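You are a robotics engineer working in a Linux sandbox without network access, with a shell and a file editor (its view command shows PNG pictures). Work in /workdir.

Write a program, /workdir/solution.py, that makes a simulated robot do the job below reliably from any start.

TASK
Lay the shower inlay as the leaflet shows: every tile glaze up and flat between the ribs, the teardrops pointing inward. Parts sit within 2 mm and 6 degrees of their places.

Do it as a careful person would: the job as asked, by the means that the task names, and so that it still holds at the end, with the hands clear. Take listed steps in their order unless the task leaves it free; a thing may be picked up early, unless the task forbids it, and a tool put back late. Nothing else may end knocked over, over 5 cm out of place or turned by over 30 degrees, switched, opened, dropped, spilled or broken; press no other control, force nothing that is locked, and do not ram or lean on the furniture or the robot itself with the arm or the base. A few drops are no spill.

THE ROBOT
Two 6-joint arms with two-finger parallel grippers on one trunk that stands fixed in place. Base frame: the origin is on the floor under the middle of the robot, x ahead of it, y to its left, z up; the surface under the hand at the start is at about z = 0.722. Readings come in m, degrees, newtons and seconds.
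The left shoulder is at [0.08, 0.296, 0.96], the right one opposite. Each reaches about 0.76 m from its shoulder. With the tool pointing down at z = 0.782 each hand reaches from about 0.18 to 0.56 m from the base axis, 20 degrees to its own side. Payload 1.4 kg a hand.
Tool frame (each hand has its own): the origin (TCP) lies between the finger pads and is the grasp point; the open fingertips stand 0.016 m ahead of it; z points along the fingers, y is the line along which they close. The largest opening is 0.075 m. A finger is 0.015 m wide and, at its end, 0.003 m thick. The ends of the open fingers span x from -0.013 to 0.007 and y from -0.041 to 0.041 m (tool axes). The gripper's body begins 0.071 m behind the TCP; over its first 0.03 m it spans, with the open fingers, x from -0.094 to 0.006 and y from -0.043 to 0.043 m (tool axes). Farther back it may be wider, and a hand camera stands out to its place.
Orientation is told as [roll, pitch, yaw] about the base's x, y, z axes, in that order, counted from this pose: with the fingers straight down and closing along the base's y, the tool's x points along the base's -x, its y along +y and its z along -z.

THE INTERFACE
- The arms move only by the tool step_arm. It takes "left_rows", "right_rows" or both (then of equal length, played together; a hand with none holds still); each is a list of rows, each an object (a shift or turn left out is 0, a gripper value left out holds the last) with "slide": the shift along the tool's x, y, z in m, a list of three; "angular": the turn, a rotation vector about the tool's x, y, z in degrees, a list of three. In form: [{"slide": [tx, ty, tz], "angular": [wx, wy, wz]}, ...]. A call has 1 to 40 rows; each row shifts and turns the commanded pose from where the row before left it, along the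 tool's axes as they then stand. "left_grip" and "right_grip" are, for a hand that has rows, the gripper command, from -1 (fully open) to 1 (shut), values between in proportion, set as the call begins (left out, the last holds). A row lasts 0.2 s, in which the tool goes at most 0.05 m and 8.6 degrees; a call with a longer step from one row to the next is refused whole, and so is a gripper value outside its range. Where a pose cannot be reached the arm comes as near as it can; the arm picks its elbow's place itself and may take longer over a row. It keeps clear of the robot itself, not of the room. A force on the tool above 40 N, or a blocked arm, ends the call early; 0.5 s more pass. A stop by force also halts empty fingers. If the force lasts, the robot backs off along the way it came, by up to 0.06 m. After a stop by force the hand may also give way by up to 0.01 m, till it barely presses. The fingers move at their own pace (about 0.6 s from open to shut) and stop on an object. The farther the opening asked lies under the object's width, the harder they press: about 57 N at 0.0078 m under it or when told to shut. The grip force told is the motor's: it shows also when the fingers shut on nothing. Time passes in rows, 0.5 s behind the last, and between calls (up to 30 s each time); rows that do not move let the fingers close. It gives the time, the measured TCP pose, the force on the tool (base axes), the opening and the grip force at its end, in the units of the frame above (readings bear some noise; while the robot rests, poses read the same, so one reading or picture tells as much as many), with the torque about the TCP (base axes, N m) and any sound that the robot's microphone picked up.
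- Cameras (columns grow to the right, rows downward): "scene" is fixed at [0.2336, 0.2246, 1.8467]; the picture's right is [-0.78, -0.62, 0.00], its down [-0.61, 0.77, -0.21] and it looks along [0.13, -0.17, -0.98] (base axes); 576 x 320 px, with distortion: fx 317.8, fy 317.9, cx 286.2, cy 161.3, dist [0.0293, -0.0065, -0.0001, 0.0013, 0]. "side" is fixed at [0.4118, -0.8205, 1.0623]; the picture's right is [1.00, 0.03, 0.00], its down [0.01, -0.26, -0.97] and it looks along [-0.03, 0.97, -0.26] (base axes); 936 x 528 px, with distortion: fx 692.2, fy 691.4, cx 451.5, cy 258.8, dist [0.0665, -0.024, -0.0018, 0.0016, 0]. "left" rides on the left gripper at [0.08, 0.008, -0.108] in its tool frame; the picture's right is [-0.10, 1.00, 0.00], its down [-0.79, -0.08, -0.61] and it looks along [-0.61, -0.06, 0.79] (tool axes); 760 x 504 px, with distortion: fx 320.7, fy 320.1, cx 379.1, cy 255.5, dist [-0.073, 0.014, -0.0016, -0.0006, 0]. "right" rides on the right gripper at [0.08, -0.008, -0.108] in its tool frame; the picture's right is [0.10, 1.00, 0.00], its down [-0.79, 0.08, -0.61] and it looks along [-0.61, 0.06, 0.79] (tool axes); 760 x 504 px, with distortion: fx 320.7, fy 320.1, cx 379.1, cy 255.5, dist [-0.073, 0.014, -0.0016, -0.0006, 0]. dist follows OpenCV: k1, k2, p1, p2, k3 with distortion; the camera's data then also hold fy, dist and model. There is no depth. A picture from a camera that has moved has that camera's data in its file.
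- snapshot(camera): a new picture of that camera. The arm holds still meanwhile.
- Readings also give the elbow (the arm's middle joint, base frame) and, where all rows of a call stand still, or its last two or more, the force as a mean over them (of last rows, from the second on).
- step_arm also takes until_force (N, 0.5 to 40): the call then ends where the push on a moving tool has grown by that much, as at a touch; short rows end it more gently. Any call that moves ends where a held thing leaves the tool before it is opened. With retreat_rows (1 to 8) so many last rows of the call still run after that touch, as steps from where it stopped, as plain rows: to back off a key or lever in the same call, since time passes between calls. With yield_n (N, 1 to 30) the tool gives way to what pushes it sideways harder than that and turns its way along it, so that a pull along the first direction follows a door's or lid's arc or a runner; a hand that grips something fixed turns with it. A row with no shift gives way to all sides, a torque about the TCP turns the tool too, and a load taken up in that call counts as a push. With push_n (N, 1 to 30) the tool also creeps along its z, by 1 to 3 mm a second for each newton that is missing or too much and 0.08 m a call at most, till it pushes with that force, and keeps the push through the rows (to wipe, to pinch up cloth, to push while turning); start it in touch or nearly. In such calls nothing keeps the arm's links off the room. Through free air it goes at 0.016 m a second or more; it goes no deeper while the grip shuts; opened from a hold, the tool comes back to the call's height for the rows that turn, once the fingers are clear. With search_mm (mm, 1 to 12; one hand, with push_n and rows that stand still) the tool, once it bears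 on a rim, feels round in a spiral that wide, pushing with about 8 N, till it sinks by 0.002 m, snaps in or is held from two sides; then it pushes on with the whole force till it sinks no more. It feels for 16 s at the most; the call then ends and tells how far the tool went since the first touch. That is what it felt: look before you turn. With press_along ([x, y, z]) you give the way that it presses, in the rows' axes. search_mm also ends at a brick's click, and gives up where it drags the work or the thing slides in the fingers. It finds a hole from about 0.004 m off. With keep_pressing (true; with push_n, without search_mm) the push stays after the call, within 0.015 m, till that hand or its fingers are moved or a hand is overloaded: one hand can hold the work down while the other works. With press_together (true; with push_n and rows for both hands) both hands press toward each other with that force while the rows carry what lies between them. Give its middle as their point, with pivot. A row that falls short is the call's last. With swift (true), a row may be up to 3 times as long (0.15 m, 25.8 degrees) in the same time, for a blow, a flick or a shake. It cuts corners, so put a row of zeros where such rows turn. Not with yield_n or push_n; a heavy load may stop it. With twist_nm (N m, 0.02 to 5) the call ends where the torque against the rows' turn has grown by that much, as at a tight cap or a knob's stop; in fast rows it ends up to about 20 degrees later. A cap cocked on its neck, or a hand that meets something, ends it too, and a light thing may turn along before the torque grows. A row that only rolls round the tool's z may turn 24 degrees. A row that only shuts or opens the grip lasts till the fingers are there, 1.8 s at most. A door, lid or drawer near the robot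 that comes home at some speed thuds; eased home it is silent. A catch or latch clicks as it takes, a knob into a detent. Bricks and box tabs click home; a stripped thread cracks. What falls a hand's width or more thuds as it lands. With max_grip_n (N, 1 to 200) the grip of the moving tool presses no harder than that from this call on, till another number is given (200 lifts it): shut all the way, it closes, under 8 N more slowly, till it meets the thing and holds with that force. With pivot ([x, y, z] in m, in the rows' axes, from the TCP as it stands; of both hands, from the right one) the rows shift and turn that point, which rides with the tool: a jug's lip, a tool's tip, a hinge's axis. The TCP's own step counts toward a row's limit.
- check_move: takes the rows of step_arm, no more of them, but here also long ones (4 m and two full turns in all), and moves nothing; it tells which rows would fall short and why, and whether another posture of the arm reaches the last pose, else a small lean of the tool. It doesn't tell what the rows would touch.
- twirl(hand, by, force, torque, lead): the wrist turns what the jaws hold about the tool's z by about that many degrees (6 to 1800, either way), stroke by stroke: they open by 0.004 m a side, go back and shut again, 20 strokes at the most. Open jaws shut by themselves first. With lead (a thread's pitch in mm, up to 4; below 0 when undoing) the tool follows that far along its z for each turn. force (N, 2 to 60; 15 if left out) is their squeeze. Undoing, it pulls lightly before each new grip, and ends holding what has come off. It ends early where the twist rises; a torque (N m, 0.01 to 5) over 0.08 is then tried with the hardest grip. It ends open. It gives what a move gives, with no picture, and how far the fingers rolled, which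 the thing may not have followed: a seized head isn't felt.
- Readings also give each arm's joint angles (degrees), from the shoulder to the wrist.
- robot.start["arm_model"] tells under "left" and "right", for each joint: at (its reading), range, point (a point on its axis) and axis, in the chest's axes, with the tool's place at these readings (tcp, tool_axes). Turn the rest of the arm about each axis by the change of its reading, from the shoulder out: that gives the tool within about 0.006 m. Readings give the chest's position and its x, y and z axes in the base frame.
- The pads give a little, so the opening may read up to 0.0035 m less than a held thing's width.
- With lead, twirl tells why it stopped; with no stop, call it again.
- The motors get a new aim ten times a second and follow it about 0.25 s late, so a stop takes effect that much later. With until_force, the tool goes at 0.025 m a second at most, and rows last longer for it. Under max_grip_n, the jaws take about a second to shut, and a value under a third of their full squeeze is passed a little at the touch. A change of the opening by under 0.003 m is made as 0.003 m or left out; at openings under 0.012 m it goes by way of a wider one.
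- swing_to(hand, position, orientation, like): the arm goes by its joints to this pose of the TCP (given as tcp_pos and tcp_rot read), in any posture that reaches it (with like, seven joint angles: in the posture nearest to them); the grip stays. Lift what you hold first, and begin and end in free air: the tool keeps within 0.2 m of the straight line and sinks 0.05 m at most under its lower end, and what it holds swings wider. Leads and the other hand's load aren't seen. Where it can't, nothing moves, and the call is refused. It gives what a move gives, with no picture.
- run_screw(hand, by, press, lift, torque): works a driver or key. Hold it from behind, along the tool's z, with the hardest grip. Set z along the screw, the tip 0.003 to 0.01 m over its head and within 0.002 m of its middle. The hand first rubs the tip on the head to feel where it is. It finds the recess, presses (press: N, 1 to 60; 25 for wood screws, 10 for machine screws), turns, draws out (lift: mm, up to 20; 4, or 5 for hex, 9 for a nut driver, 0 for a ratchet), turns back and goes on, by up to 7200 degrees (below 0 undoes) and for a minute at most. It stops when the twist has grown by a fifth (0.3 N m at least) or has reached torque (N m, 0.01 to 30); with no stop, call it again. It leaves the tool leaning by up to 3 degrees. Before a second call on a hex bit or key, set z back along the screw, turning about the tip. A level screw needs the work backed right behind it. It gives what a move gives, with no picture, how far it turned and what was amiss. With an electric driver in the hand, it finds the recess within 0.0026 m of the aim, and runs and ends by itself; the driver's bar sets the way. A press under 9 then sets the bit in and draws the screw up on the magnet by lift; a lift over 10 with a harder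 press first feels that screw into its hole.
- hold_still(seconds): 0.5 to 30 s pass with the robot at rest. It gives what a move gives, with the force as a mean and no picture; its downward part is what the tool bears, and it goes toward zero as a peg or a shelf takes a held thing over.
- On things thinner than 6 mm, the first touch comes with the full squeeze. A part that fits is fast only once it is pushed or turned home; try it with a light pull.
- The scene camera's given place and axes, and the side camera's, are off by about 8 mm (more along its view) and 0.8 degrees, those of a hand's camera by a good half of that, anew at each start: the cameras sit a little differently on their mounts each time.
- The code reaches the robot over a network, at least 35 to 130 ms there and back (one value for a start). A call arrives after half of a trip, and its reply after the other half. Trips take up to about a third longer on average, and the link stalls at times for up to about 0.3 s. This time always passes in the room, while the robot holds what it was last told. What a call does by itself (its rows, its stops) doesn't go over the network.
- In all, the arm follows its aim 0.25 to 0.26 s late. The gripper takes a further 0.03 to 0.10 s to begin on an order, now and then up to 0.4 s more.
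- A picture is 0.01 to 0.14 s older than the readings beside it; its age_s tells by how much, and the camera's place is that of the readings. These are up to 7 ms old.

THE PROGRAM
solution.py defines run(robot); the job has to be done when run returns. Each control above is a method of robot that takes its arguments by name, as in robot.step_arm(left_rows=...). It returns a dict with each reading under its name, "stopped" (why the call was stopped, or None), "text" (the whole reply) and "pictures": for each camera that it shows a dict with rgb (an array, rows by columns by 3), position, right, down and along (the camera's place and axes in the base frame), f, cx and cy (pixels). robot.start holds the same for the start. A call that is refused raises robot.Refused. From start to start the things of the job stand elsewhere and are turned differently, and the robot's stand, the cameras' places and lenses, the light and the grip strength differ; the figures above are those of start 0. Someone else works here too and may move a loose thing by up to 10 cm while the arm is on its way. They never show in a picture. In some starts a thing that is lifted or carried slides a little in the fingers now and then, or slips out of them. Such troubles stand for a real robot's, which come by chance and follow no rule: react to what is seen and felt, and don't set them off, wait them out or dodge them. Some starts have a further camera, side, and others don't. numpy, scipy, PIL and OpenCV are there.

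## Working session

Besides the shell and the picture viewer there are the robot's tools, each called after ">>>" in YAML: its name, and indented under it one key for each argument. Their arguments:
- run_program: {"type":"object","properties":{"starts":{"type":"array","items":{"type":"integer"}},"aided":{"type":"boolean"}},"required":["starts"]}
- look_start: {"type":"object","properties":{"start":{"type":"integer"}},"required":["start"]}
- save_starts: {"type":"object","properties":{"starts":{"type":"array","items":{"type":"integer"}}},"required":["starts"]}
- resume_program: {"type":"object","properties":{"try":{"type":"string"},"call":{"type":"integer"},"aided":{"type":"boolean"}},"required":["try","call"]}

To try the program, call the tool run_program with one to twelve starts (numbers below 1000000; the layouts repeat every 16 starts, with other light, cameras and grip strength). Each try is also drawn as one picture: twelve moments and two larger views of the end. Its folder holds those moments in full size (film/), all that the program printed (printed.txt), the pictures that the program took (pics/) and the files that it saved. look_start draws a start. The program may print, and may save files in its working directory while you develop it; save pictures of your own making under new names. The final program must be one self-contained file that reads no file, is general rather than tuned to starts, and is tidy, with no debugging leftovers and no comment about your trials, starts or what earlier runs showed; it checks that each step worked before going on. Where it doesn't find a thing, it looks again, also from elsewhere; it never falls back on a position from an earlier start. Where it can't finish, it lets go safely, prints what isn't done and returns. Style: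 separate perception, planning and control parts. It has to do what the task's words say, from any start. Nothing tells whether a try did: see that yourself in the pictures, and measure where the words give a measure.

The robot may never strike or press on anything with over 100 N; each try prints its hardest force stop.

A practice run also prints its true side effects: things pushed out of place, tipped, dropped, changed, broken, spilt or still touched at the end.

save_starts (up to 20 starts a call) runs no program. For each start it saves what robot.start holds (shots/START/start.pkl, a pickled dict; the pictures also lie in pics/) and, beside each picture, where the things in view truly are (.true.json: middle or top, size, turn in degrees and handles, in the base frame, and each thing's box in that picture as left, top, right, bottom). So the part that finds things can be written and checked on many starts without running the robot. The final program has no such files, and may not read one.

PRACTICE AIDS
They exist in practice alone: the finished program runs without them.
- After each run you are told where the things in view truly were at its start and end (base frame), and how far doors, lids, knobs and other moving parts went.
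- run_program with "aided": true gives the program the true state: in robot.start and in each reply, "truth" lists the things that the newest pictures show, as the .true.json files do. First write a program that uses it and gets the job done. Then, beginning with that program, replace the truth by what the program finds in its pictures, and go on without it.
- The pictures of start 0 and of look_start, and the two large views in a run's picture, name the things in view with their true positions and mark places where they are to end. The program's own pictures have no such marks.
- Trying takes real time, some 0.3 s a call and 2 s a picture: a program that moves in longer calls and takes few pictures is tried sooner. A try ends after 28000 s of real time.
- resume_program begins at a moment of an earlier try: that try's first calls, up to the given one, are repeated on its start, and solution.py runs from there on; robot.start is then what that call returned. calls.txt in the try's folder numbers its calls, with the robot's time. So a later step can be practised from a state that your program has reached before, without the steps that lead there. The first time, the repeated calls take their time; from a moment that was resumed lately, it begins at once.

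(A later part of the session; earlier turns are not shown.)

```bash
cd /workdir && cat src/50_kinematics.py src/60_paths.py src/65_plans.py
```

```text
# ======================================================================================
# Planning: the arm's kinematics and its errors
# ======================================================================================

HAND_IN_TOOL = pose(np.diag([-1.0, 1, -1]), (5 * MM, 0, 15.9 * MM))


class Arm:
    """Closed-form kinematics of one arm, for the hand's poses as the robot reads them."""

    LOW = np.array([-140, -80, 10, -86, -80, -116]) * DEG
    HIGH = np.array([140, 112, 157, 86, 80, 116]) * DEG
    BEND = 13.76 * DEG

    def __init__(self, start, side):
        model = start["arm_model"][side]
        points, axes = np.array(model["point"]), np.array(model["tool_axes"])
        self.base = points[0] * [1, 1, 0] + start["chest position"]
        self.offset = norm((points[1] - points[0])[:2])
        wrist = points[6] + axes[2] * ((points[5] - points[6]) @ axes[2])
        self.links = norm(np.diff([points[1], points[3], points[4], wrist], axis=0))
        self.wrist = apply(invert(HAND_IN_TOOL), axes @ (wrist - model["tcp"]))

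    def joints(self, hands):
        """Heading, shoulder, elbow, and the wrist's pitch, sway and roll."""
        upper, fore, last = self.links
        turn = hands[..., :3, :3]
        wrist = hands[..., :3, 3] + turn @ self.wrist - self.base
        heading = np.arctan2(wrist[..., 1], wrist[..., 0])
        turn = attitude(-heading) @ turn
        pitch = np.arctan2(-turn[..., 0, 2], -turn[..., 2, 2]) % (2 * np.pi)
        out = norm(wrist[..., :2]) - self.offset - last * np.sin(pitch)
        up = wrist[..., 2] - last * np.cos(pitch)
        cosine = (out ** 2 + up ** 2 - upper ** 2 - fore ** 2) / (2 * upper * fore)
        elbow = np.arccos(np.clip(cosine, -1, 1))
        shoulder = np.arctan2(out, up) - np.arctan2(fore * np.sin(elbow), upper + fore * np.cos(elbow))
        level = np.cos(pitch)[..., None] * turn[..., 0, :] - np.sin(pitch)[..., None] * turn[..., 2, :]
        return np.stack([heading, shoulder, elbow, pitch - shoulder - elbow - self.BEND,
                         np.arcsin(np.clip(-turn[..., 1, 2], -1, 1)),
                         np.arctan2(level[..., 1], -level[..., 0])], -1)

    def hands(self, joints):
        heading, shoulder, elbow, pitch, sway, roll = np.moveaxis(joints, -1, 0)
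        angles = np.stack([shoulder, shoulder + elbow, shoulder + elbow + pitch + self.BEND], -1)
        out, up = self.offset + np.sin(angles) @ self.links, np.cos(angles) @ self.links
        wrist = self.base + np.stack([out * np.cos(heading), out * np.sin(heading), up], -1)
        turn = attitude(heading, np.pi - angles[..., 2]) @ attitude(0.0, 0.0, sway) @ attitude(roll)
        return pose(turn, wrist - turn @ self.wrist)

    def nearest(self, hands, margin):
        """The poses that come of keeping every joint this far from its limits."""
        joints = self.joints(hands)
        low, high = self.LOW + margin, self.HIGH - margin
        joints += (np.clip(joints, low, high) - joints)[..., 2:3] * [0, -0.5, 1, -0.5, 0, 0]
        return self.hands(np.clip(joints, low, high))

    def margin(self, hands):
        """How far the tightest joint is from its limit; below zero the pose is out of reach."""
        joints = self.joints(hands)
        return np.minimum(joints - self.LOW, self.HIGH - joints).min(-1)

    def error_basis(self, hands):
        """How each error of the arm twists the hand, and each error's usual size.

        The errors are the base's and the hand's misplacement and, for each joint, an offset,
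        a sag under gravity, a wave over its turn and its play. The last twelve are short-lived.
        """
        joints = self.joints(hands)
        heading, shoulder, elbow, pitch = np.moveaxis(joints[..., :4], -1, 0)
        tip, turn = hands[..., :3, 3], hands[..., :3, :3]
        facing = attitude(heading)
        out, side, up = np.moveaxis(facing, -1, 0)

        def along(angle):
            return out * np.sin(angle)[..., None] + up * np.cos(angle)[..., None]

        def hinge(axis, point):
            return np.concatenate([axis, np.cross(axis, tip - point)], -1)

        def slide(axis):
            return np.concatenate([0 * axis, axis], -1)

        last = shoulder + elbow + pitch + self.BEND
        points = [self.base + 0 * tip, self.base + self.offset * out]
        for length, angle in zip(self.links, (shoulder, shoulder + elbow, last)):
            points.append(points[-1] + length * along(angle))
        points.append(points[-1])
        axes = [up, side, side, side, along(last + np.pi / 2), turn[..., 2]]
        hinges = [hinge(axis, point) for axis, point in zip(axes, points)]
        masses = [(1.3, (points[1] + points[2]) / 2), (1.0, (points[2] + points[3]) / 2),
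                  (0.85, (points[3] + points[4]) / 2), (0.7, tip + turn @ [0.035, 0, 0.105])]
        world = [axis + 0 * tip for axis in np.eye(3)]
        columns = [(hinge(axis, self.base), size) for axis, size in zip(world, (0.008, 0.008, 0.03))]
        columns += [(slide(axis), size) for axis, size in zip(world, (0.02, 0.02, 0.004))]
        for axis in np.moveaxis(turn, -1, 0):
            columns += [(hinge(axis, tip), 0.006), (slide(axis), 0.0015)]
        for k, (twist, size) in enumerate(zip(hinges, (0.02, 0.02, 0.02, 0.045, 0.035, 0.035))):
            columns += [(twist, size)] + [(twist * wave(joints[..., k, None]), 0.008)
                                          for wave in (np.sin, np.cos)]
            if 0 < k < 5:
                load = sum(9.8 * mass * np.cross(centre - points[k], axes[k])[..., 2]
                           for mass, centre in masses[k - 1:])
                columns.append((twist * load[..., None], 0.003 if k < 3 else 0.01))
        columns += zip(hinges, np.array([0.1, 0.04, 0.05, 0.08, 0.08, 0.12]) * DEG)
        columns += [(hinge(axis, tip), 0.1 * DEG) for axis in world]
        columns += [(slide(axis), 0.45 * MM) for axis in world]
        return np.stack([twist for twist, _ in columns], -1), np.array([size for _, size in columns])


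class Calibration:
    """A Kalman filter that learns where the hand truly is for a pose that the robot reads."""

    def __init__(self, arm, reading):
        self.arm, self.reading = arm, reading
        self.sizes = arm.error_basis(reading)[1]
        self.errors = np.zeros(len(self.sizes))
        self.covariance = np.diag(self.sizes ** 2)

    def moved(self, reading):
        travel = np.abs(self.arm.joints(reading) - self.arm.joints(self.reading))
        distance = norm(twist_between(self.reading, reading) * [0.15, 0.15, 0.15, 1, 1, 1])
        kept = np.ones(len(self.errors))
        kept[-12:-6] = np.exp(-travel / (0.6 * DEG) - distance / 0.05)
        kept[-6:] = 0.97 * np.exp(-distance / 0.08)
        self.errors *= kept
        self.covariance = self.covariance * np.outer(kept, kept) + np.diag((1 - kept ** 2) * self.sizes ** 2)
        self.reading = reading

    def _twists(self, readings):
        return self.arm.error_basis(readings)[0] @ self.errors

    def true(self, reading):
        return displace(reading, self._twists(reading))

    def uncertainty(self):
        basis = self.arm.error_basis(self.reading)[0]
        return basis @ self.covariance @ basis.T

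    def to_read(self, hands):
        """The poses to ask for so that the hand truly comes to these."""
        readings = hands
        for _ in range(3):
            twists = self._twists(readings)
            back = Rotation.from_rotvec(-twists[..., :3].reshape(-1, 3)).as_matrix()
            readings = pose(back.reshape(hands.shape[:-2] + (3, 3)) @ hands[..., :3, :3],
                            hands[..., :3, 3] - twists[..., 3:])
        return readings

    def learn(self, view):
        """Take in a view's fitted pose, whose fit began from this filter's forecast."""
        basis = self.arm.error_basis(self.reading)[0]
        forecast = basis @ self.covariance @ basis.T
        gain = self.covariance @ basis.T @ np.linalg.inv(forecast)
        self.errors += gain @ (twist_between(self.reading, view.hand) - basis @ self.errors)
        self.covariance -= gain @ (forecast - view.covariance) @ gain.T
        self.covariance = (self.covariance + self.covariance.T) / 2


# ======================================================================================
# Planning: ways and viewpoints
# ======================================================================================

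def polar(hand, where):
    """A pose as heading, distance and height of the fingertips, and yaw, lean and roll."""
    out = where[:2, 3] - hand.arm.base[:2]
    heading = np.arctan2(out[1], out[0])
    yaw, lean, roll = angles_of(where)
    return np.array([heading, norm(out), where[2, 3], wrap(yaw - heading), lean, roll])


def from_polar(hand, values):
    heading, distance, height, yaw, lean, roll = np.moveaxis(np.asarray(values), -1, 0)
    x, y = hand.arm.base[:2]
    position = np.stack([x + distance * np.cos(heading), y + distance * np.sin(heading), height], -1)
    return pose(attitude(heading + yaw, lean, roll), position)


def route(hand, start, end, pace):
    """Poses to ask for on a way round the shoulder, drawn in where the arm would not reach."""
    first, last = polar(hand, start), polar(hand, end)
    part = np.linspace(0, 1, 41)[:, None]
    path = from_polar(hand, first + part * (last - first))
    room = trunk_clearance(path)
    path[:, 0, 3] += np.maximum(np.minimum(np.interp(part[:, 0], (0, 1), room[[0, -1]]), 0.02) - room, 0)
    margins = np.clip(hand.margin(path[[0, -1]]), 0, 6 * DEG)
    path = hand.arm.nearest(hand.calibration.to_read(path), np.interp(part, (0, 1), margins))
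    steps = np.array([twist_between(*pair) for pair in zip(path, path[1:])])
    length = np.r_[0, np.cumsum(np.maximum(norm(steps[:, 3:]) / pace, norm(steps[:, :3]) / (7.5 * DEG)))]
    count = int(1.5 * length[-1]) + 2
    time = np.arange(1, count + 1) / count
    index = np.interp(time * time * (3 - 2 * time) * length[-1], length, np.arange(41))
    whole = np.minimum(index.astype(int), 39)
    return [displace(path[k], steps[k] * (i - k)) for i, k in zip(index, whole)]


def raised(where, height):
    return shift(z=height) @ where


def viewpoint(hand, point, distance, yaw, lean=0.0):
    """A pose within reach, near this yaw and lean, that shows the point clear of the fingers."""
    options = np.array(list(itertools.product(
        np.arange(-180, 180, 15), np.arange(-20, 41, 10), np.arange(-30, 31, 10)))) * DEG
    turns = attitude(yaw + options[:, 0], *options[:, 1:].T)
    gaze = np.array([np.sin(15 * DEG), 0, -np.cos(15 * DEG)])
    hands = pose(turns, point - turns @ (hand.mount[:3, 3] + distance * gaze))
    slant = np.arccos(-(turns @ gaze)[:, 2])
    cost = slant + 0.25 * np.abs(options[:, 0]) + 0.8 * np.abs(options[:, 1] - lean)
    cost += 30 * np.maximum(8 * DEG - hand.margin(hands), 0)
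    cost += 100 * np.maximum(TABLE + 0.05 - hands[:, 2, 3], 0)
    cost += 100 * np.maximum(0.01 - trunk_clearance(hands), 0)
    return hands[cost.argmin()]


def trunk_clearance(hands):
    """How far the camera and the gripper's body stay in front of the robot's trunk."""
    parts = np.array([[-0.075, 0, 0.125], [0, 0.025, 0.1], [0, -0.025, 0.1], [0.08, 0, 0.1]])
    return hands[..., 0, 3] + (hands[..., 0, :3] @ parts.T).min(-1) - 0.182


def hand_points(opening):
    """Points on the outside of the fingers, and on the lower corners of the body and camera."""
    finger = np.array([[-1.3, 2.7, 0], [0, 0, 0], [6.5, 3, 2.5], [13, 0, 5], [13, 3.5, 5],
                       [-1.3, 4.4, 10], [8, 4.4, 10], [17.5, 4.4, 10], [17.5, 0, 10],
                       [-1.3, 6, 20], [12, 6, 20], [26.5, 6, 20], [-1.3, 7.6, 29],
                       [34.5, 7.6, 29], [49.5, 14, 46], [-1.5, 23, 66]]) * MM + [0, opening / 2, 0]
    body = np.array([[-1, 43, 85], [50, 43, 85], [99, 43, 85], [99, 0, 85],
                     [-92, 25, 108], [-92, 0, 108]]) * MM
    half = np.r_[finger, body]
    return np.r_[half, half * [1, -1, 1]]


def clearance(hands, points, obstacles):
    """The least distance, roughly, from these points of each hand to the table or an obstacle."""
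    points = np.einsum("...ij,pj->...pi", hands[..., :3, :3], points) + hands[..., None, :3, 3]
    least = points[..., 2] - TABLE
    low = least < 0.045
    near, gaps = points[low], least[low]
    for outline, top in obstacles:
        normals = unit(np.roll(outline, -1, axis=0) - outline) @ [[0, -1], [1, 0]]
        beside = (near[:, :2] @ normals.T - (outline * normals).sum(1)).max(1)
        gaps = np.minimum(gaps, np.maximum(beside, near[:, 2] - top))
    least[low] = gaps
    return least.min(-1)


# ======================================================================================
# Planning: grasps and transfers
# ======================================================================================

DEPTHS = {"octagon": 5 * MM, "dot": 5 * MM, "strip": 7 * MM}
FINGER_ROOM = 1.0 * MM
RELEASE = 5 * MM


def grasp_pose(tile, face, lean, offset=0.0, roll=0.0, opening=0.0):
    """The hand in the tile's frame, with the part of the pads that touches centred on it."""
    depth = DEPTHS[tile.shape]
    bearing = depth * (1 / np.tan(max(21 * DEG + lean, 21 * DEG)) - np.tan(lean)) / 3
    bearing += 2 * MM * min(-lean / (21 * DEG), 1) * (lean < 0)
    rise = opening / 2 * abs(np.sin(roll))
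    height = max(tile.height - depth - rise / 3, rise + 3 * MM)
    turn = flat(0, 0, 0, face * 2 * np.pi / SYMMETRY[tile.shape])
    return turn @ pose(attitude(0.0, lean, roll), (-offset - bearing, 0, height))


def pose_costs(hand, hands, points, obstacles, room):
    """What it costs to work at each pose: infinite out of reach or too near an obstacle."""
    margin = np.minimum(hand.margin(hands), hand.margin(raised(hands, 0.04)) + 3 * DEG)
    gap, trunk = clearance(hands, points, obstacles), trunk_clearance(hands)
    cost = (np.maximum(1 - margin / (20 * DEG), 0) ** 2 * 1.5 + np.maximum(0.01 - trunk, 0) * 100
            + np.maximum(room + 2 * MM - gap, 0) / (4 * MM))
    return np.where((margin > 3 * DEG) & (gap > room) & (trunk > -0.03), cost, np.inf)


class Transfer:
    """One hand takes a tile by a grasp and sets it down at a goal, a slot's or a free one."""

    def __init__(self, cost, hand=None, tile=None, grasp=None, opening=None, goal=None):
        self.cost, self.hand, self.tile = cost, hand, tile
        self.grasp, self.opening, self.goal = grasp, opening, goal
        self.slot = None


class Planner:
    """Chooses hands, grasps and the order of the tiles for the world as it is now."""

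    LEANS = np.arange(-20, 41, 5) * DEG
    OFFSETS = {"octagon": (0.0,), "dot": (0.0,), "strip": (50 * MM, 65 * MM)}
    ROLLS = {"octagon": (0,), "dot": (0,), "strip": (0, 8, -8, 15, -15, 22, -22, 28, -28)}
    PLAY = {"octagon": (13 * MM, 7 * MM), "dot": (13 * MM, 7 * MM), "strip": (13 * MM, 9 * MM)}

    def __init__(self, world, hands):
        self.world, self.hands = world, hands

    def holds(self, tile):
        return list(itertools.product(self.LEANS, self.OFFSETS[tile.shape]))

    def picks(self, hand, tile):
        """By face and hold: the cost, the grasp and the opening of the best way to take a tile."""
        faces, results = range(SYMMETRY[tile.shape]), []
        obstacles = self.world.obstacles(but=tile)
        for roll, (k, play) in itertools.product(self.ROLLS[tile.shape], enumerate(self.PLAY[tile.shape])):
            opening = tile.width + play
            grasps = np.array([[grasp_pose(tile, face, *hold, roll * DEG, opening)
                                for hold in self.holds(tile)] for face in faces])
            cost = pose_costs(hand, tile.pose @ grasps, hand_points(opening), obstacles, 2 * MM)
            results.append((cost + 0.5 * k + (roll / 14) ** 2, grasps, np.full(cost.shape, opening)))
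        costs, grasps, openings = map(np.array, zip(*results))
        best = (costs.argmin(0), *np.indices(costs.shape[1:]))
        awkward = [(lean / (30 * DEG)) ** 2 + 10 * offset for lean, offset in self.holds(tile)]
        return costs[best] + awkward, grasps[best], openings[best]

    def places(self, hand, tile, goal):
        """By face and hold: the cost of setting a tile down at a goal."""
        grasps = np.array([[grasp_pose(tile, face, *hold) for hold in self.holds(tile)]
                           for face in range(SYMMETRY[tile.shape])])
        points, obstacles = hand_points(tile.width + RELEASE), self.world.obstacles(but=tile)
        lift = (12.5 * MM - tile.height + DEPTHS[tile.shape]) * (goal[2, 3] > TABLE + MM)
        costs = [pose_costs(hand, raised(goal, lift) @ pose(attitude(0.0, 0.0, roll * DEG)) @ grasps,
                            points, obstacles, 1.2 * MM) + (roll / 8) ** 2
                 for roll in self.ROLLS[tile.shape][:5]]
        return np.min(costs, axis=0)

    def transfer(self, hand, tile, goal, picks, places):
        """The best way for this hand, over the turns at which the tile looks the same."""
        costs, grasps, openings = picks
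        count = SYMMETRY[tile.shape]
        best = Transfer(np.inf)
        for turn in range(1 if tile.kind == "blue" else count):
            turned = goal @ flat(0, 0, 0, turn * 2 * np.pi / count)
            swing = abs(angles_of(invert(tile.pose) @ turned)[0])
            total = costs + np.roll(places, -turn, axis=0) + 0.2 * swing
            total += norm(tile.pose[:2, 3] - hand.arm.base[:2])
            index = np.unravel_index(total.argmin(), total.shape)
            if total[index] < best.cost:
                best = Transfer(total[index], hand, tile, grasps[index], openings[index], turned)
        return best

    def transfers(self, tiles, slots):
        """For each tile and slot, the best way to lay the one in the other."""
        table = [[Transfer(np.inf) for _ in slots] for _ in tiles]
        for hand in self.hands:
            picks = [self.picks(hand, tile) for tile in tiles]
            for j, slot in enumerate(slots):
                goal = self.world.place_of(slot)
                places = self.places(hand, Tile(slot.kind, goal), goal)
                for i, tile in enumerate(tiles):
                    if tile.kind == slot.kind:
                        plan = self.transfer(hand, tile, goal, picks[i], places)
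                        plan.slot = slot
                        table[i][j] = min(table[i][j], plan, key=lambda plan: plan.cost)
        return table

    def next_transfer(self, tiles, slots):
        """The easiest transfer of the best pairing of tiles and slots, or None."""
        table = self.transfers(tiles, slots)
        costs = np.minimum([[plan.cost for plan in row] for row in table], 1e3)
        plan = min((table[i][j] for i, j in zip(*linear_sum_assignment(costs))), key=lambda plan: plan.cost)
        return plan if np.isfinite(plan.cost) else None
```

```bash
cd /workdir && cat src/70_hand.py src/80_skills.py dev_common.py dev_a.py build.py show.py
```

```text
# ======================================================================================
# Control: one hand
# ======================================================================================

class Hand:
    """Moves a hand to true poses, works its fingers and takes its pictures."""

    SHORT = ("out of reach", "would meet")

    def __init__(self, robot, side):
        self.robot, self.side = robot, side
        self.sign = 1 if side == "left" else -1
        self.arm = Arm(robot.start, side)
        self.reply = robot.start
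        self.aim = self.reading()
        self.calibration = Calibration(self.arm, self.aim)
        self.nominal_mount = invert(self.aim) @ camera_pose(robot.start["pictures"][side])
        self.mount = self.nominal_mount
        self.load = self.grip = None

    def _read(self, name):
        return self.reply[f"{self.side}_{name}"]

    def reading(self):
        turn = Rotation.from_euler("xyz", self._read("tcp_rot"), degrees=True).as_matrix()
        return pose(turn @ HAND_IN_TOOL[:3, :3], self._read("tcp_pos")) @ HAND_IN_TOOL

    def opening(self):
        return self._read("gripper_width")

    def force(self):
        return np.array(self._read("force"))

    def where(self):
        return self.calibration.true(self.calibration.reading)

    def margin(self, hands):
        return self.arm.margin(self.calibration.to_read(hands))

    def _play(self, aims, **options):
        """Run the commanded pose through these poses; False if the call ended early."""
        for first in range(0, len(aims), 40):
            chain = np.array([self.aim, *aims[first:first + 40]]) @ invert(HAND_IN_TOOL)
            rows = [{"slide": step[:3, 3].tolist(),
                     "angular": Rotation.from_matrix(step[:3, :3]).as_rotvec(degrees=True).tolist()}
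                    for step in invert(chain[:-1]) @ chain[1:]]
            self.reply = self.robot.step_arm(**{self.side + "_rows": rows}, **options)
            self.calibration.moved(self.reading())
            if self.reply["stopped"] or any(words in self.reply["text"] for words in self.SHORT):
                self.aim = self.reading()
                return False
            self.aim = chain[-1] @ HAND_IN_TOOL
        return True

    def move(self, *waypoints, pace=0.035, **options):
        """Go through true poses, at most pace metres a row."""
        legs = zip((self.where(), *waypoints), waypoints)
        path = [aim for leg in legs for aim in route(self, *leg, pace)]
        lag = twist_between(self.calibration.reading, self.aim)
        fade = np.minimum(np.arange(1, len(path) + 1) / 2, 1)
        aims = [displace(aim, lag * (1 - part)) for aim, part in zip(path, fade)]
        return self._play(aims + aims[-1:], **options)

    def adjust(self, twist, rest=0, **options):
        """Add a small twist to the commanded pose, which keeps what the joints lag behind it."""
        rows = int(max(norm(twist[3:]) / (4 * MM), norm(twist[:3]) / (2 * DEG))) + 1
        aims = [displace(self.aim, twist * (k + 1) / rows) for k in range(rows)]
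        return self._play(aims + aims[-1:] * rest, **options)

    def set_opening(self, opening, **options):
        grip = float(np.clip(1 - 2 * opening / WIDEST, -1, 1))
        return self._play([self.aim], **{self.side + "_grip": grip}, **options)

    def view(self):
        picture = self.robot.snapshot(camera=self.side)["pictures"][self.side]
        return View(picture, self.where(), self.calibration.uncertainty(), self.mount, self.opening())


# ======================================================================================
# Control: taking, setting down and checking tiles
# ======================================================================================

class Worker:
    """The skills of the two hands, each steered by its camera."""

    SQUEEZE = {"octagon": 25, "dot": 20, "strip": 45}
    AIM = {"octagon": 0.7 * MM, "dot": 0.55 * MM, "strip": 0.6 * MM}
    CRUISE = TABLE + 52 * MM

    def __init__(self, world, hands):
        self.world, self.hands = world, hands

    def park(self, hand):
        self.travel(hand, flat(0.33, hand.sign * 0.44, 0.90, hand.sign * 0.3), make_way=False)

    def travel(self, hand, end, make_way=True, pace=0.035):
        """Rise clear of the tiles, cross over and come down."""
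        for other in self.hands:
            if make_way and other is not hand and other.where()[2, 3] < 0.88 or \
                    make_way and other is not hand and other.where()[1, 3] * other.sign < 0.42:
                self.park(other)
        start, level = hand.where(), self.CRUISE + 0.015 * bool(hand.load and hand.load.shape == "strip")
        way = [raised(where, level - where[2, 3]) for where in (start, end) if where[2, 3] < level - 3 * MM]
        if not hand.move(*way, end, pace=pace):
            raise Trouble(f"the {hand.side} hand did not get there")

    def take(self, plan):
        hand, tile = plan.hand, plan.tile
        hand.set_opening(plan.opening)
        self.travel(hand, raised(tile.pose @ plan.grasp, 45 * MM))
        self.world.look(hand, search=True)
        tile = self.world.nearest(tile, 12 * MM)
        if tile is None or tile.score < 0.6:
            raise Trouble("the tile is not where it was")
        turn = angles_of(invert(tile.pose) @ plan.tile.pose)[0]
        drift = wrap(turn, 2 * np.pi / SYMMETRY[tile.shape])
        if abs(turn if tile.kind == "blue" else drift) > 10 * DEG:
            raise Trouble("the tile has turned")
        tile.pose = tile.pose @ flat(0, 0, 0, turn - drift)
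        hand.move(raised(tile.pose @ plan.grasp, tile.height - plan.grasp[2, 3] + 4 * MM), pace=0.02)
        for attempt in range(5):
            view = self.world.look(hand)
            if tile.score < 0.5:
                raise Trouble("the tile is not where it was")
            error = twist_between(view.hand, tile.pose @ plan.grasp)
            if norm(error[3:5]) < 2 * MM and abs(error[5]) < 0.8 * MM and norm(error[:3]) < 2 * DEG:
                break
            hand.adjust(error, rest=1)
        hand.set_opening(0, max_grip_n=self.SQUEEZE[tile.shape])
        if abs(hand.opening() - tile.width + MM) > 3.5 * MM:
            hand.set_opening(plan.opening)
            raise Trouble("the fingers missed the tile")
        self.world.loose.remove(tile)
        hand.grip = invert(hand.where()) @ tile.pose
        hand.grip[1, 3] = 0
        hand.load, tile.in_hand, tile.spread = tile, True, World.HELD

    def watch_load(self, hand):
        """Look at the tile in the fingers, and at what lies below it."""
        tile = hand.load
        view = self.world.look(hand)
        if abs(hand.opening() - tile.width + MM) > 4 * MM or tile.score < 0.45:
            raise Trouble("the tile has left the fingers")
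        hand.grip = invert(view.hand) @ tile.pose
        return view

    def release_height(self, hand, goal):
        """How high over its goal the tile is when the opening fingers just clear the rest."""
        heights = np.arange(0.5, 16, 0.25) * MM
        hands = np.array([raised(goal, height) for height in heights]) @ invert(hand.grip)
        gaps = clearance(hands, hand_points(hand.load.width + RELEASE), self.world.obstacles())
        return heights[np.argmax(gaps > FINGER_ROOM)] if gaps.max() > FINGER_ROOM else heights[-1]

    def steer(self, hand, goal, tolerance, tries):
        """Bring the held tile to a pose, picture by picture."""
        corners = prism(tile_outline(hand.load.shape), 0, 0)
        for attempt in range(tries):
            view = self.watch_load(hand)
            miss = apply(goal, corners) - apply(hand.load.pose, corners)
            if hand.load.shape == "strip":
                miss = miss @ goal[:3, :3] * [0.7, 1, 0.6]
            else:
                miss = (miss + miss.mean(0)) / 2
            if norm(miss[:, :2]).max() < tolerance and np.abs(miss[:, 2]).max() < 1.6 * tolerance:
                return True
            hand.adjust(twist_between(view.hand, goal @ invert(hand.grip)), rest=1)
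        return False

    def set_down(self, plan):
        hand, tile, goal = plan.hand, plan.hand.load, plan.goal
        if tile.shape == "strip":
            goal = shift(*unit(self.world.tray.pose[:3, 3] - goal[:3, 3]) * 0.6 * MM) @ goal
            rolls = np.array([0, 4, -4, 8, -8, 12, -12, 16, -16]) * DEG
            goals = goal @ pose(attitude(0.0, 0.0, rolls))
            margins = hand.margin(raised(goals, 0.02) @ invert(hand.grip))
            goal = goals[np.argmax(np.minimum(margins, 6 * DEG))]
        self.travel(hand, raised(goal, 25 * MM) @ invert(hand.grip), pace=0.025)
        self.watch_load(hand)
        hand.move(raised(goal, 13 * MM) @ invert(hand.grip), pace=0.01)
        self.steer(hand, raised(goal, 13 * MM), 1.3 * MM, 4)
        lowest = raised(goal, self.release_height(hand, goal))
        hand.adjust(twist_between(hand.where(), lowest @ invert(hand.grip)), rest=1)
        self.steer(hand, lowest, self.AIM[tile.shape], 8)
        hand.set_opening(tile.width + RELEASE)
        hand.load = None
        hand.move(raised(hand.where(), 45 * MM), pace=0.015)
        tile = Tile(tile.kind, plan.goal, spread(3, 2, 1.5, 2))
        self.world.look(hand, [tile])
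        plan.slot.filled = True
        return tile


import pickle,time,traceback
LOG=[]
np.set_printoptions(suppress=True,linewidth=200,precision=2)
U=np.r_[[57.3]*3,[1e3]*3]
OUT=[]
def P(*a):
    if not OUT: OUT.append(open('log.txt','w'))
    print(*a,file=OUT[0],flush=True)
def ang(T): return angles_of(T)/DEG
_look=World.look
def look(self,hand,extra=(),search=False):
    w0=hand.where();loose0=[(t.kind,t.pose) for t in self.loose];g0=hand.grip
    v=_look(self,hand,extra,search)
    n=len(LOG)
    LOG.append(dict(side=hand.side,rgb=cv2.imencode('.png',v.rgb)[1],hand=v.hand,start=w0,cov=v.covariance,mount=v.mount,opening=v.opening,tray=self.tray.pose,f=v.focal[0],fy=v.focal[1],cx=v.centre[0],cy=v.centre[1],dist=v.distortion,
       loose=[(t.kind,t.pose,t.score) for t in self.loose],loose0=loose0,filled=[s.filled for s in self.slots],grip0=g0,load=hand.load and (hand.load.kind,hand.load.pose,hand.load.score),extra=[(t.kind,t.pose,t.score) for t in extra]))
    s=f'  #{n} {hand.side[0]} sure{int(v.sure)}{int(v.on_tray)} d{twist_between(w0,v.hand)*U} z{(v.hand[2,3]-TABLE)/MM:.1f}'
    if hand.load:
        g=invert(v.hand)@hand.load.pose;s+=f' load {hand.load.score:.2f}/{hand.load.seen} g{g[:3,3]/MM}{ang(g)} w{hand.opening()/MM:.1f}'
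    if search: s+=f' loose {len(self.loose)}'
    P(s);return v
World.look=look
_play=Hand._play
def play(self,aims,**o):
    ok=_play(self,aims,**o)
    if not ok: P('  !! play',self.side,self.reply['stopped'],self.reply['text'][:300].replace('\n',' | '))
    return ok
Hand._play=play
_adj=Hand.adjust
def adj(self,tw,*a,**k):
    ok=_adj(self,tw,*a,**k);P('    adjust',tw*U,'lag',twist_between(self.aim,self.reading())[3:]/MM,'F',self.force());return ok
Hand.adjust=adj
def save(robot): pickle.dump(dict(log=LOG,truth=robot.start.get('truth')),open('log.pkl','wb'))
def run(robot):
    try: run2(robot)
    except Exception: P(traceback.format_exc())
    save(robot)
def run2(robot):
    H=[Hand(robot,s) for s in('left','right')];W=World();K=Worker(W,H);PL=Planner(W,H)
    for h in H: h.move(flat(.33,h.sign*.44,.90,h.sign*.3))
    for h in H:
        V=[]
        for w in(.075,.028): h.set_opening(w);V.append(h.view())
        h.mount,sc=find_mount(V);P(h.side,'mount',twist_between(h.nominal_mount,h.mount)*U,sc)
        h.set_opening(.0)
    for h in H:
        sg=h.sign
        K.travel(h,viewpoint(h,[.44,.05,FLOOR] if W.tray is None else W.tray.pose[:3,3],.30,-sg*60*DEG));P('tray',W.find_tray(h),W.tray.pose[:3,3])
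        c=W.tray.pose[:3,3]
        for d,yaw,lean in((.2,-100,0),(.2,0,15)):
            K.travel(h,viewpoint(h,c,d,sg*yaw*DEG,lean*DEG));W.look(h,search=True)
        for dx,dy,yaw in((.2,.1,-30),(.05,.2,-90),(.05,.36,-90),(.2,.3,0),(-.05,.25,-90)):
            K.travel(h,viewpoint(h,[c[0]+dx,c[1]+sg*dy,TABLE],.32,sg*yaw*DEG,-10*DEG));W.look(h,search=True)
    for t in W.loose: P(t.kind,t.pose[:2,3],round(ang(t.pose)[0]),round(t.range,2))
    for step in W.steps:
        fails=0
        while fails<3:
            slots=[s for s in step if not s.filled];tiles=[t for t in W.loose if t.kind in[s.kind for s in slots]]
            if not tiles: break
            t0=time.time();plan=PL.next_transfer(tiles,slots)
            if plan is None: P('no plan',[str(s) for s in slots]);break
            P('PLAN',plan.slot,plan.hand.side,'cost',round(plan.cost,2),'from',plan.tile.pose[:2,3],'grasp',ang(plan.grasp),plan.opening,'t',plan.hand.reply['t'],round(time.time()-t0,1))
            try:
                K.take(plan);P('  took',plan.hand.opening(),plan.hand._read('finger_force'))
                t=K.set_down(plan);e=invert(plan.goal)@t.pose
                P('LAID',round(t.score,2),e[:3,3]/MM,ang(e))
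            except Trouble as e:
                P('TROUBLE',e);fails+=1;h=plan.hand
                if h.load: h.set_opening(h.load.width+.008);h.load=None
                K.travel(h,viewpoint(h,h.where()[:3,3]*[1,1,0]+[0,0,TABLE],.28,ang(h.where())[0]*DEG));W.look(h,search=True)
    h=H[0];K.travel(h,viewpoint(h,W.tray.pose[:3,3],.27,-80*DEG));W.look(h)
    for h in H: K.park(h)
import glob,sys
parts=sorted(glob.glob('/workdir/src/[0-9]*.py'))
code=''.join(open(p).read() for p in parts).rstrip()+'\n'
open('/workdir/core.py','w').write(code)
for extra in sys.argv[1:]:
    if extra!='final': code+='\n\n'+open(extra).read()
if len(sys.argv)>1: open('/workdir/solution.py','w').write(code)
from core import *
import pickle,sys
np.set_printoptions(suppress=True,linewidth=200,precision=2)
U=np.r_[[57.3]*3,[1e3]*3]
def load(run):
    D=pickle.load(open(f'runs/{run}/log.pkl','rb'));return D['log']
def mkview(e):
    e=dict(e);e['rgb']=cv2.imdecode(e['rgb'],1);return View(e,e['hand'],e['cov'],e['mount'],e['opening'])
def outline(im,v,kind,T,col,k=1,o0=(0,0)):
    t=Tile(kind,T);o=tile_outline(t.shape);n=20
    o=np.concatenate([np.linspace(a,b,n) for a,b in zip(o,np.roll(o,-1,0))])
    p=v.pixels_of(apply(T,np.c_[o,np.full(len(o),t.height)]))
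    cv2.polylines(im,[np.round(((p-o0+.5)*k-.5)*16).astype(np.int32)],True,col,1,cv2.LINE_AA,4)
def panel(e,n,crop=None,k=1,draw=True):
    v=mkview(e);x0,y0,w,h=crop or (0,0,760,504)
    im=cv2.resize(v.rgb[y0:y0+h,x0:x0+w],None,fx=k,fy=k,interpolation=cv2.INTER_CUBIC if k>1 else cv2.INTER_AREA)
    if draw:
        for kind,T,sc in e['loose']:
            if share_in_view(v,Tile(kind,T))>.1: outline(im,v,kind,T,(255,0,255) if sc>.6 else (0,255,255),k,(x0,y0))
        for kind,T,sc in e['extra']+([e['load']] if e['load'] else []): outline(im,v,kind,T,(255,0,0),k,(x0,y0))
    cv2.putText(im,str(n),(4,18),0,.6,(255,255,0),2);return im
if __name__=='__main__':
    L=load(sys.argv[1]);ns=[int(x) for x in sys.argv[2].split(',')];mode=sys.argv[3] if len(sys.argv)>3 else 'f'
    crop,k,c={'f':(None,.66,3),'c':((230,0,300,340),1.25,4),'z':((280,130,200,200),2,4),'F':(None,1,2)}[mode[0]]
    ims=[panel(L[n],n,crop,k,'n' not in mode) for n in ns];c=min(c,len(ims))
    while len(ims)%c: ims.append(ims[0]*0)
    cv2.imwrite('tmp/v.png',np.vstack([np.hstack(ims[i:i+c]) for i in range(0,len(ims),c)])[...,::-1])
```

```bash
cd /workdir && ls runs runs/008_start0 runs/008_start2 && head -c 7000 runs/008_start0/log.txt
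```

```text
runs:
002_start1
003_start0
004_start0
005_start0
006_start1
006_start12
006_start2
006_start29
006_start3
006_start5
007_start0
007_start10
007_start13
007_start5
007_start6
007_start7
008_start0
008_start2
009_start2

runs/008_start0:
calls.txt
film
film.png
log.pkl
log.txt
pics
printed.txt
solution.py

runs/008_start2:
calls.txt
film
film.png
log.pkl
log.txt
pics
printed.txt
solution.py
left mount [ 0.3  -0.11 -0.38 -2.06  5.72  7.04] 1.0
right mount [-0.03 -0.48  0.25  0.9  -0.39 -0.63] 0.9948979591836735
tray True [0.4  0.14 0.73]
  #0 l sure11 d[-0.33  0.49 -0.04 -0.27 -1.92  0.64] z70.3 loose 3
  #1 l sure11 d[-0.82  0.09 -0.4   1.07 -1.23  3.9 ] z80.3 loose 5
  #2 l sure11 d[-0.29  0.47 -0.15 -0.12 -2.47  0.6 ] z171.0 loose 7
  #3 l sure11 d[-0.12  0.26  0.02 -1.89 -0.05 -1.06] z174.9 loose 11
  #4 l sure10 d[-0.01  0.03  0.03 -1.23  0.73  0.54] z176.8 loose 14
  #5 l sure11 d[-0.17  0.13  0.28 -0.66  3.37  0.82] z172.5 loose 14
  #6 l sure11 d[-0.    0.34 -0.01 -0.82  1.26  0.51] z178.2 loose 14
tray True [0.4  0.14 0.73]
  #7 r sure11 d[-0.04 -0.13  0.1  -1.65  1.22  0.18] z82.3 loose 14
  #8 r sure11 d[-0.11 -0.38  0.08 -0.46  0.51  2.9 ] z89.7 loose 14
  #9 r sure11 d[ 0.18  0.14  0.04 -2.54  0.68  0.63] z170.8 loose 16
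  #10 r sure11 d[ 0.26 -0.12 -0.24  0.3  -1.01  0.8 ] z178.6 loose 17
  #11 r sure11 d[ 0.26 -0.15 -0.18  0.75  1.15  0.7 ] z186.1 loose 19
  #12 r sure10 d[-0.04  0.2  -0.15 -0.39 -2.17  0.1 ] z182.0 loose 20
  #13 r sure11 d[ 0.37 -0.16 -0.27  0.54 -0.08  0.34] z185.2 loose 20
green [0.58 0.02] -71 0.31
blue [0.61 0.22] -149 0.33
green [0.6 0.4] -103 0.33
black [0.36 0.48] 25 0.34
yellow [0.37 0.54] 19 0.33
yellow [0.28 0.49] 47 0.34
blue [0.3  0.32] 90 0.37
white [0.38 0.43] -2 0.32
white [0.5  0.35] 2 0.4
white [0.46 0.42] 11 0.35
red [0.26 0.41] 31 0.34
black [ 0.35 -0.24] -20 0.35
black [ 0.28 -0.24] 7 0.41
red [ 0.56 -0.14] 1 0.31
black [ 0.55 -0.25] 41 0.35
blue [ 0.29 -0.14] 15 0.33
blue [ 0.41 -0.14] -172 0.33
white [ 0.4  -0.06] 1 0.34
white [ 0.48 -0.04] -1 0.4
white [ 0.29 -0.02] 11 0.36
PLAN green tile at (-94, 0) mm in the tray left cost 1.89 from [0.58 0.02] grasp [ 0. 15.  8.] 0.028200000000000003 t 51.1 1.0
  #14 l sure11 d[0.27 0.23 0.29 0.53 3.25 0.41] z54.4 loose 20
  #15 l sure11 d[ 0.17  0.14  0.1  -0.66  1.1  -0.68] z19.3
    adjust [ -0.21   0.11  -0.07   2.21  -1.05 -11.3 ] lag [1.01 0.27 2.  ] F [-2.7  1.   0.3]
  #16 l sure11 d[ 0.07  0.13 -0.2  -1.57 -0.64 -0.15] z9.7
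    adjust [ 0.04 -0.06  0.03 -1.32  2.22 -1.64] lag [ 0.26  0.38 -0.26] F [ 1.8 -1.3 -0.7]
  #17 l sure11 d[ 0.09  0.14 -0.2  -1.59 -0.51 -0.79] z5.3
    adjust [-0.14 -0.32  0.08  1.48  0.65  2.74] lag [ 0.3   0.34 -0.1 ] F [ 3.  -2.3 -0.6]
  #18 l sure11 d[ 0.09  0.19 -0.14 -1.47 -0.04 -0.57] z8.0
  took 0.0136 36.4
  !! play left stopped in row 6 (left hand): the held thing left the tool; the commanded pose is now the measured one t: 120.7 | left_tcp_pos: [0.5592, 0.0608, 0.8061] | left_tcp_rot: [8.3, -14.0, -72.4] | left_force: [3.2, -0.9, 0.8] | left_torque: [0.03, 0.02, -0.02] | left_gripper_width: 0.0 | left_finger_force: 0.0 | left_joint angles: [27.6, 68.9, 0.0, 36.6, 58.7, 86.2, -43.3] | left_elbow: [0.2959, 0.177, 1.0551] | right_tcp_p
TROUBLE the left hand did not get there
  #19 l sure11 d[-0.    0.3  -0.02 -0.82  0.46 -0.55] z125.4 loose 20
PLAN green tile at (94, 0) mm in the tray left cost 1.83 from [0.57 0.03] grasp [-0. 10.  8.] 0.028200000000000003 t 123.4 1.0
  #20 l sure11 d[ 0.05  0.15 -0.13 -0.8  -0.33  0.74] z57.0 loose 20
  #21 l sure11 d[ 0.05  0.11  0.12 -0.08  1.69  0.04] z22.2
    adjust [ -0.08   0.1   -0.15  -0.65  -0.4  -14.13] lag [ 0.68 -1.31  2.26] F [-0.8  0.2  0.6]
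  #22 l sure11 d[ 0.15  0.14 -0.1  -1.52 -0.34 -0.26] z7.1
    adjust [ 0.12 -0.28 -0.07  0.79  0.67  0.94] lag [-0.27 -0.19  0.04] F [-0.4  0.9 -1.2]
  #23 l sure11 d[ 0.13  0.13 -0.11 -1.3   0.02 -0.45] z5.5
    adjust [-0.26 -0.22  0.26  1.34 -0.76  2.51] lag [ 1.21 -0.51  1.93] F [-1.7  0.1  0.5]
  #24 l sure11 d[ 0.05  0.15 -0.11 -1.15 -0.48 -0.18] z9.9
    adjust [ 0.09  0.18  0.26 -1.39  0.97 -1.87] lag [ 0.4   0.37 -0.2 ] F [ 2.3 -1.  -0.3]
  #25 l sure11 d[ 0.11  0.2  -0.18 -1.63 -0.6  -0.32] z5.9
    adjust [-0.08 -0.12 -0.02  1.31 -0.41  2.18] lag [ 1.26 -0.46  1.02] F [ 0.7  0.2 -0.5]
  took 0.0136 45.9
  #26 l sure11 d[ 0.28 -0.08 -0.19 -1.38 -1.21  0.37] z47.8 load 0.82/11 g[ 64.33   0.   -21.53][  0.99 -10.61  -7.88] w13.3
  #27 l sure11 d[ 0.12  0.12 -0.13 -1.42  0.02  0.1 ] z35.5 load 0.76/11 g[ 64.4    0.   -21.51][  0.69 -10.53  -7.55] w13.3
    adjust [-0.62 -0.22  0.27  2.19 -1.75 -0.82] lag [-1.18  1.99  0.62] F [-0.2 -0.5 -0.7]
  #28 l sure11 d[ 0.06  0.14 -0.13 -1.15 -0.06  0.  ] z34.3 load 0.73/11 g[ 64.46   0.   -21.5 ][  0.43 -10.48  -7.27] w13.3
    adjust [-0.11  0.57  0.47 -0.25 -0.41 -9.55] lag [-1.15  0.29  2.45] F [-1.   0.5  2.8]
  #29 l sure11 d[ 0.1   0.02 -0.06 -0.86  0.8   0.44] z27.0 load 0.73/11 g[ 64.53   0.   -21.49][  0.21 -10.5   -7.03] w13.3
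    adjust [ 0.23  0.6   0.31 -0.46  0.93 -2.32] lag [-0.63 -0.28  4.35] F [-2.4  0.8  4.7]
  #30 l sure11 d[ 0.01 -0.   -0.12 -1.05 -0.08  0.61] z26.8 load 0.73/11 g[ 64.57   0.   -21.48][  0.02 -10.45  -6.82] w13.3
    adjust [ 0.16  0.09  0.39 -0.68  1.   -2.16] lag [-0.15 -1.15  6.42] F [-2.7  0.3  7.2]
  #31 l sure11 d[-0.04  0.05 -0.14 -0.81  0.36  0.3 ] z26.9 load 0.73/11 g[ 64.6    0.   -21.48][ -0.15 -10.42  -6.63] w13.3
    adjust [ 0.13  0.3   0.51 -0.82  1.02 -2.2 ] lag [ 0.54 -1.67  8.02] F [-1.8  0.7 11.6]
  #32 l sure11 d[ 0.04  0.02 -0.19 -0.89 -0.26  0.67] z26.8 load 0.72/11 g[ 64.62   0.   -21.47][ -0.29 -10.37  -6.48] w13.3
    adjust [ 0.15  0.43  0.59 -0.92  1.05 -2.1 ] lag [ 1.5  -2.39  9.51] F [-4.1  0.4 15.7]
  #33 l sure11 d[ 0.06  0.   -0.15 -0.61 -0.13  1.03] z26.7 load 0.69/11 g[ 64.64   0.   -21.47][ -0.45 -10.31  -6.31] w13.3
    adjust [ 0.12  0.13  0.54 -1.12  1.03 -1.97] lag [ 2.37 -2.92 10.99] F [-2.  -0.1 20.1]
  #34 l sure11 d[ 0.   -0.02 -0.1  -0.74 -0.22  0.62] z26.8 load 0.67/11 g[ 64.66   0.   -21.47][ -0.56 -10.28  -6.19] w13.3
    adjust [ 0.23  0.59  0.5  -1.13  1.   -1.98] lag [ 3.21 -3.71 12.36] F [-4.6  0.2 22.9]
  #35 l sure11 d[ 0.06 -0.01 -0.19 -0.48 -0.36  1.25] z26.6 load 0.73/11 g[ 64.64   0.   -21.47][ -0.56 -10.21  -6.19] w13.3
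    adjust [ 0.26  0.29  0.35 -1.2   0.98 -1.74] lag [ 4.17 -4.56 13.7 ] F [-3.4 -2.2 26.7]
  #36 l sure11 d[ 0.11 -0.01 -0.1  -0.6  -0.03  0.91] z26.5 load 0.73/11 g[ 64.63   0.   -21.47][ -0.6  -10.16  -6.16] w13.3
    adjust [ 0.2   0.31  0.16 -1.23  0.93 -1.6 ] lag [ 5.37 -4.83 14.9 ] F [-3.2 -2.2 27.8]
  #37 l sure11 d[ 0.07  0.27 -0.07 -1.49  0.12 -1.41] z64.6
LAID 0.62 [0.19 0.55 0.23] [-0.09 -1.02 -1.22]
PLAN green tile at (-94, 0) mm in the tray left cost 1.99 from [0.6 0.4] grasp [180.  -0.  -8.] 0.028200000000000003 t 157.5 0.5
  #38 l sure10 d[-0.04 -0.06 -0.12  1.2  -1.24 -0.19] z54.5 loose 19
  #39 l sure10 d[-0.   -0.   -0.04  0.16  0.68  0.27] z22.1
    adjust [ -0.02  -0.07  -0.11  -0.84  -1.48 -14.09] lag [ 0.29 -0.68  2.55] F [-2.   0.4  0.7]
  #40 l sure10 d[-0.02  0.01  0.02  0.89  1.58  0.18] z8.4
  took 0.0136 35.6
  #41 l sure11 d[ 0.    0.04  0.03 -0.88  0.57 -0.63] z48.2 load 1.00/110 g[ 55.27   0.86 -10.13][-179.78   -0.69   -5.03] w13.6
  #42 l sure11 d[ 0.08  0.09  0.08 -1.    0.73  0.02] z38.0 load 1.00/111 g[ 55.33   0.82 -10.59][-179.79   -0.68  
```

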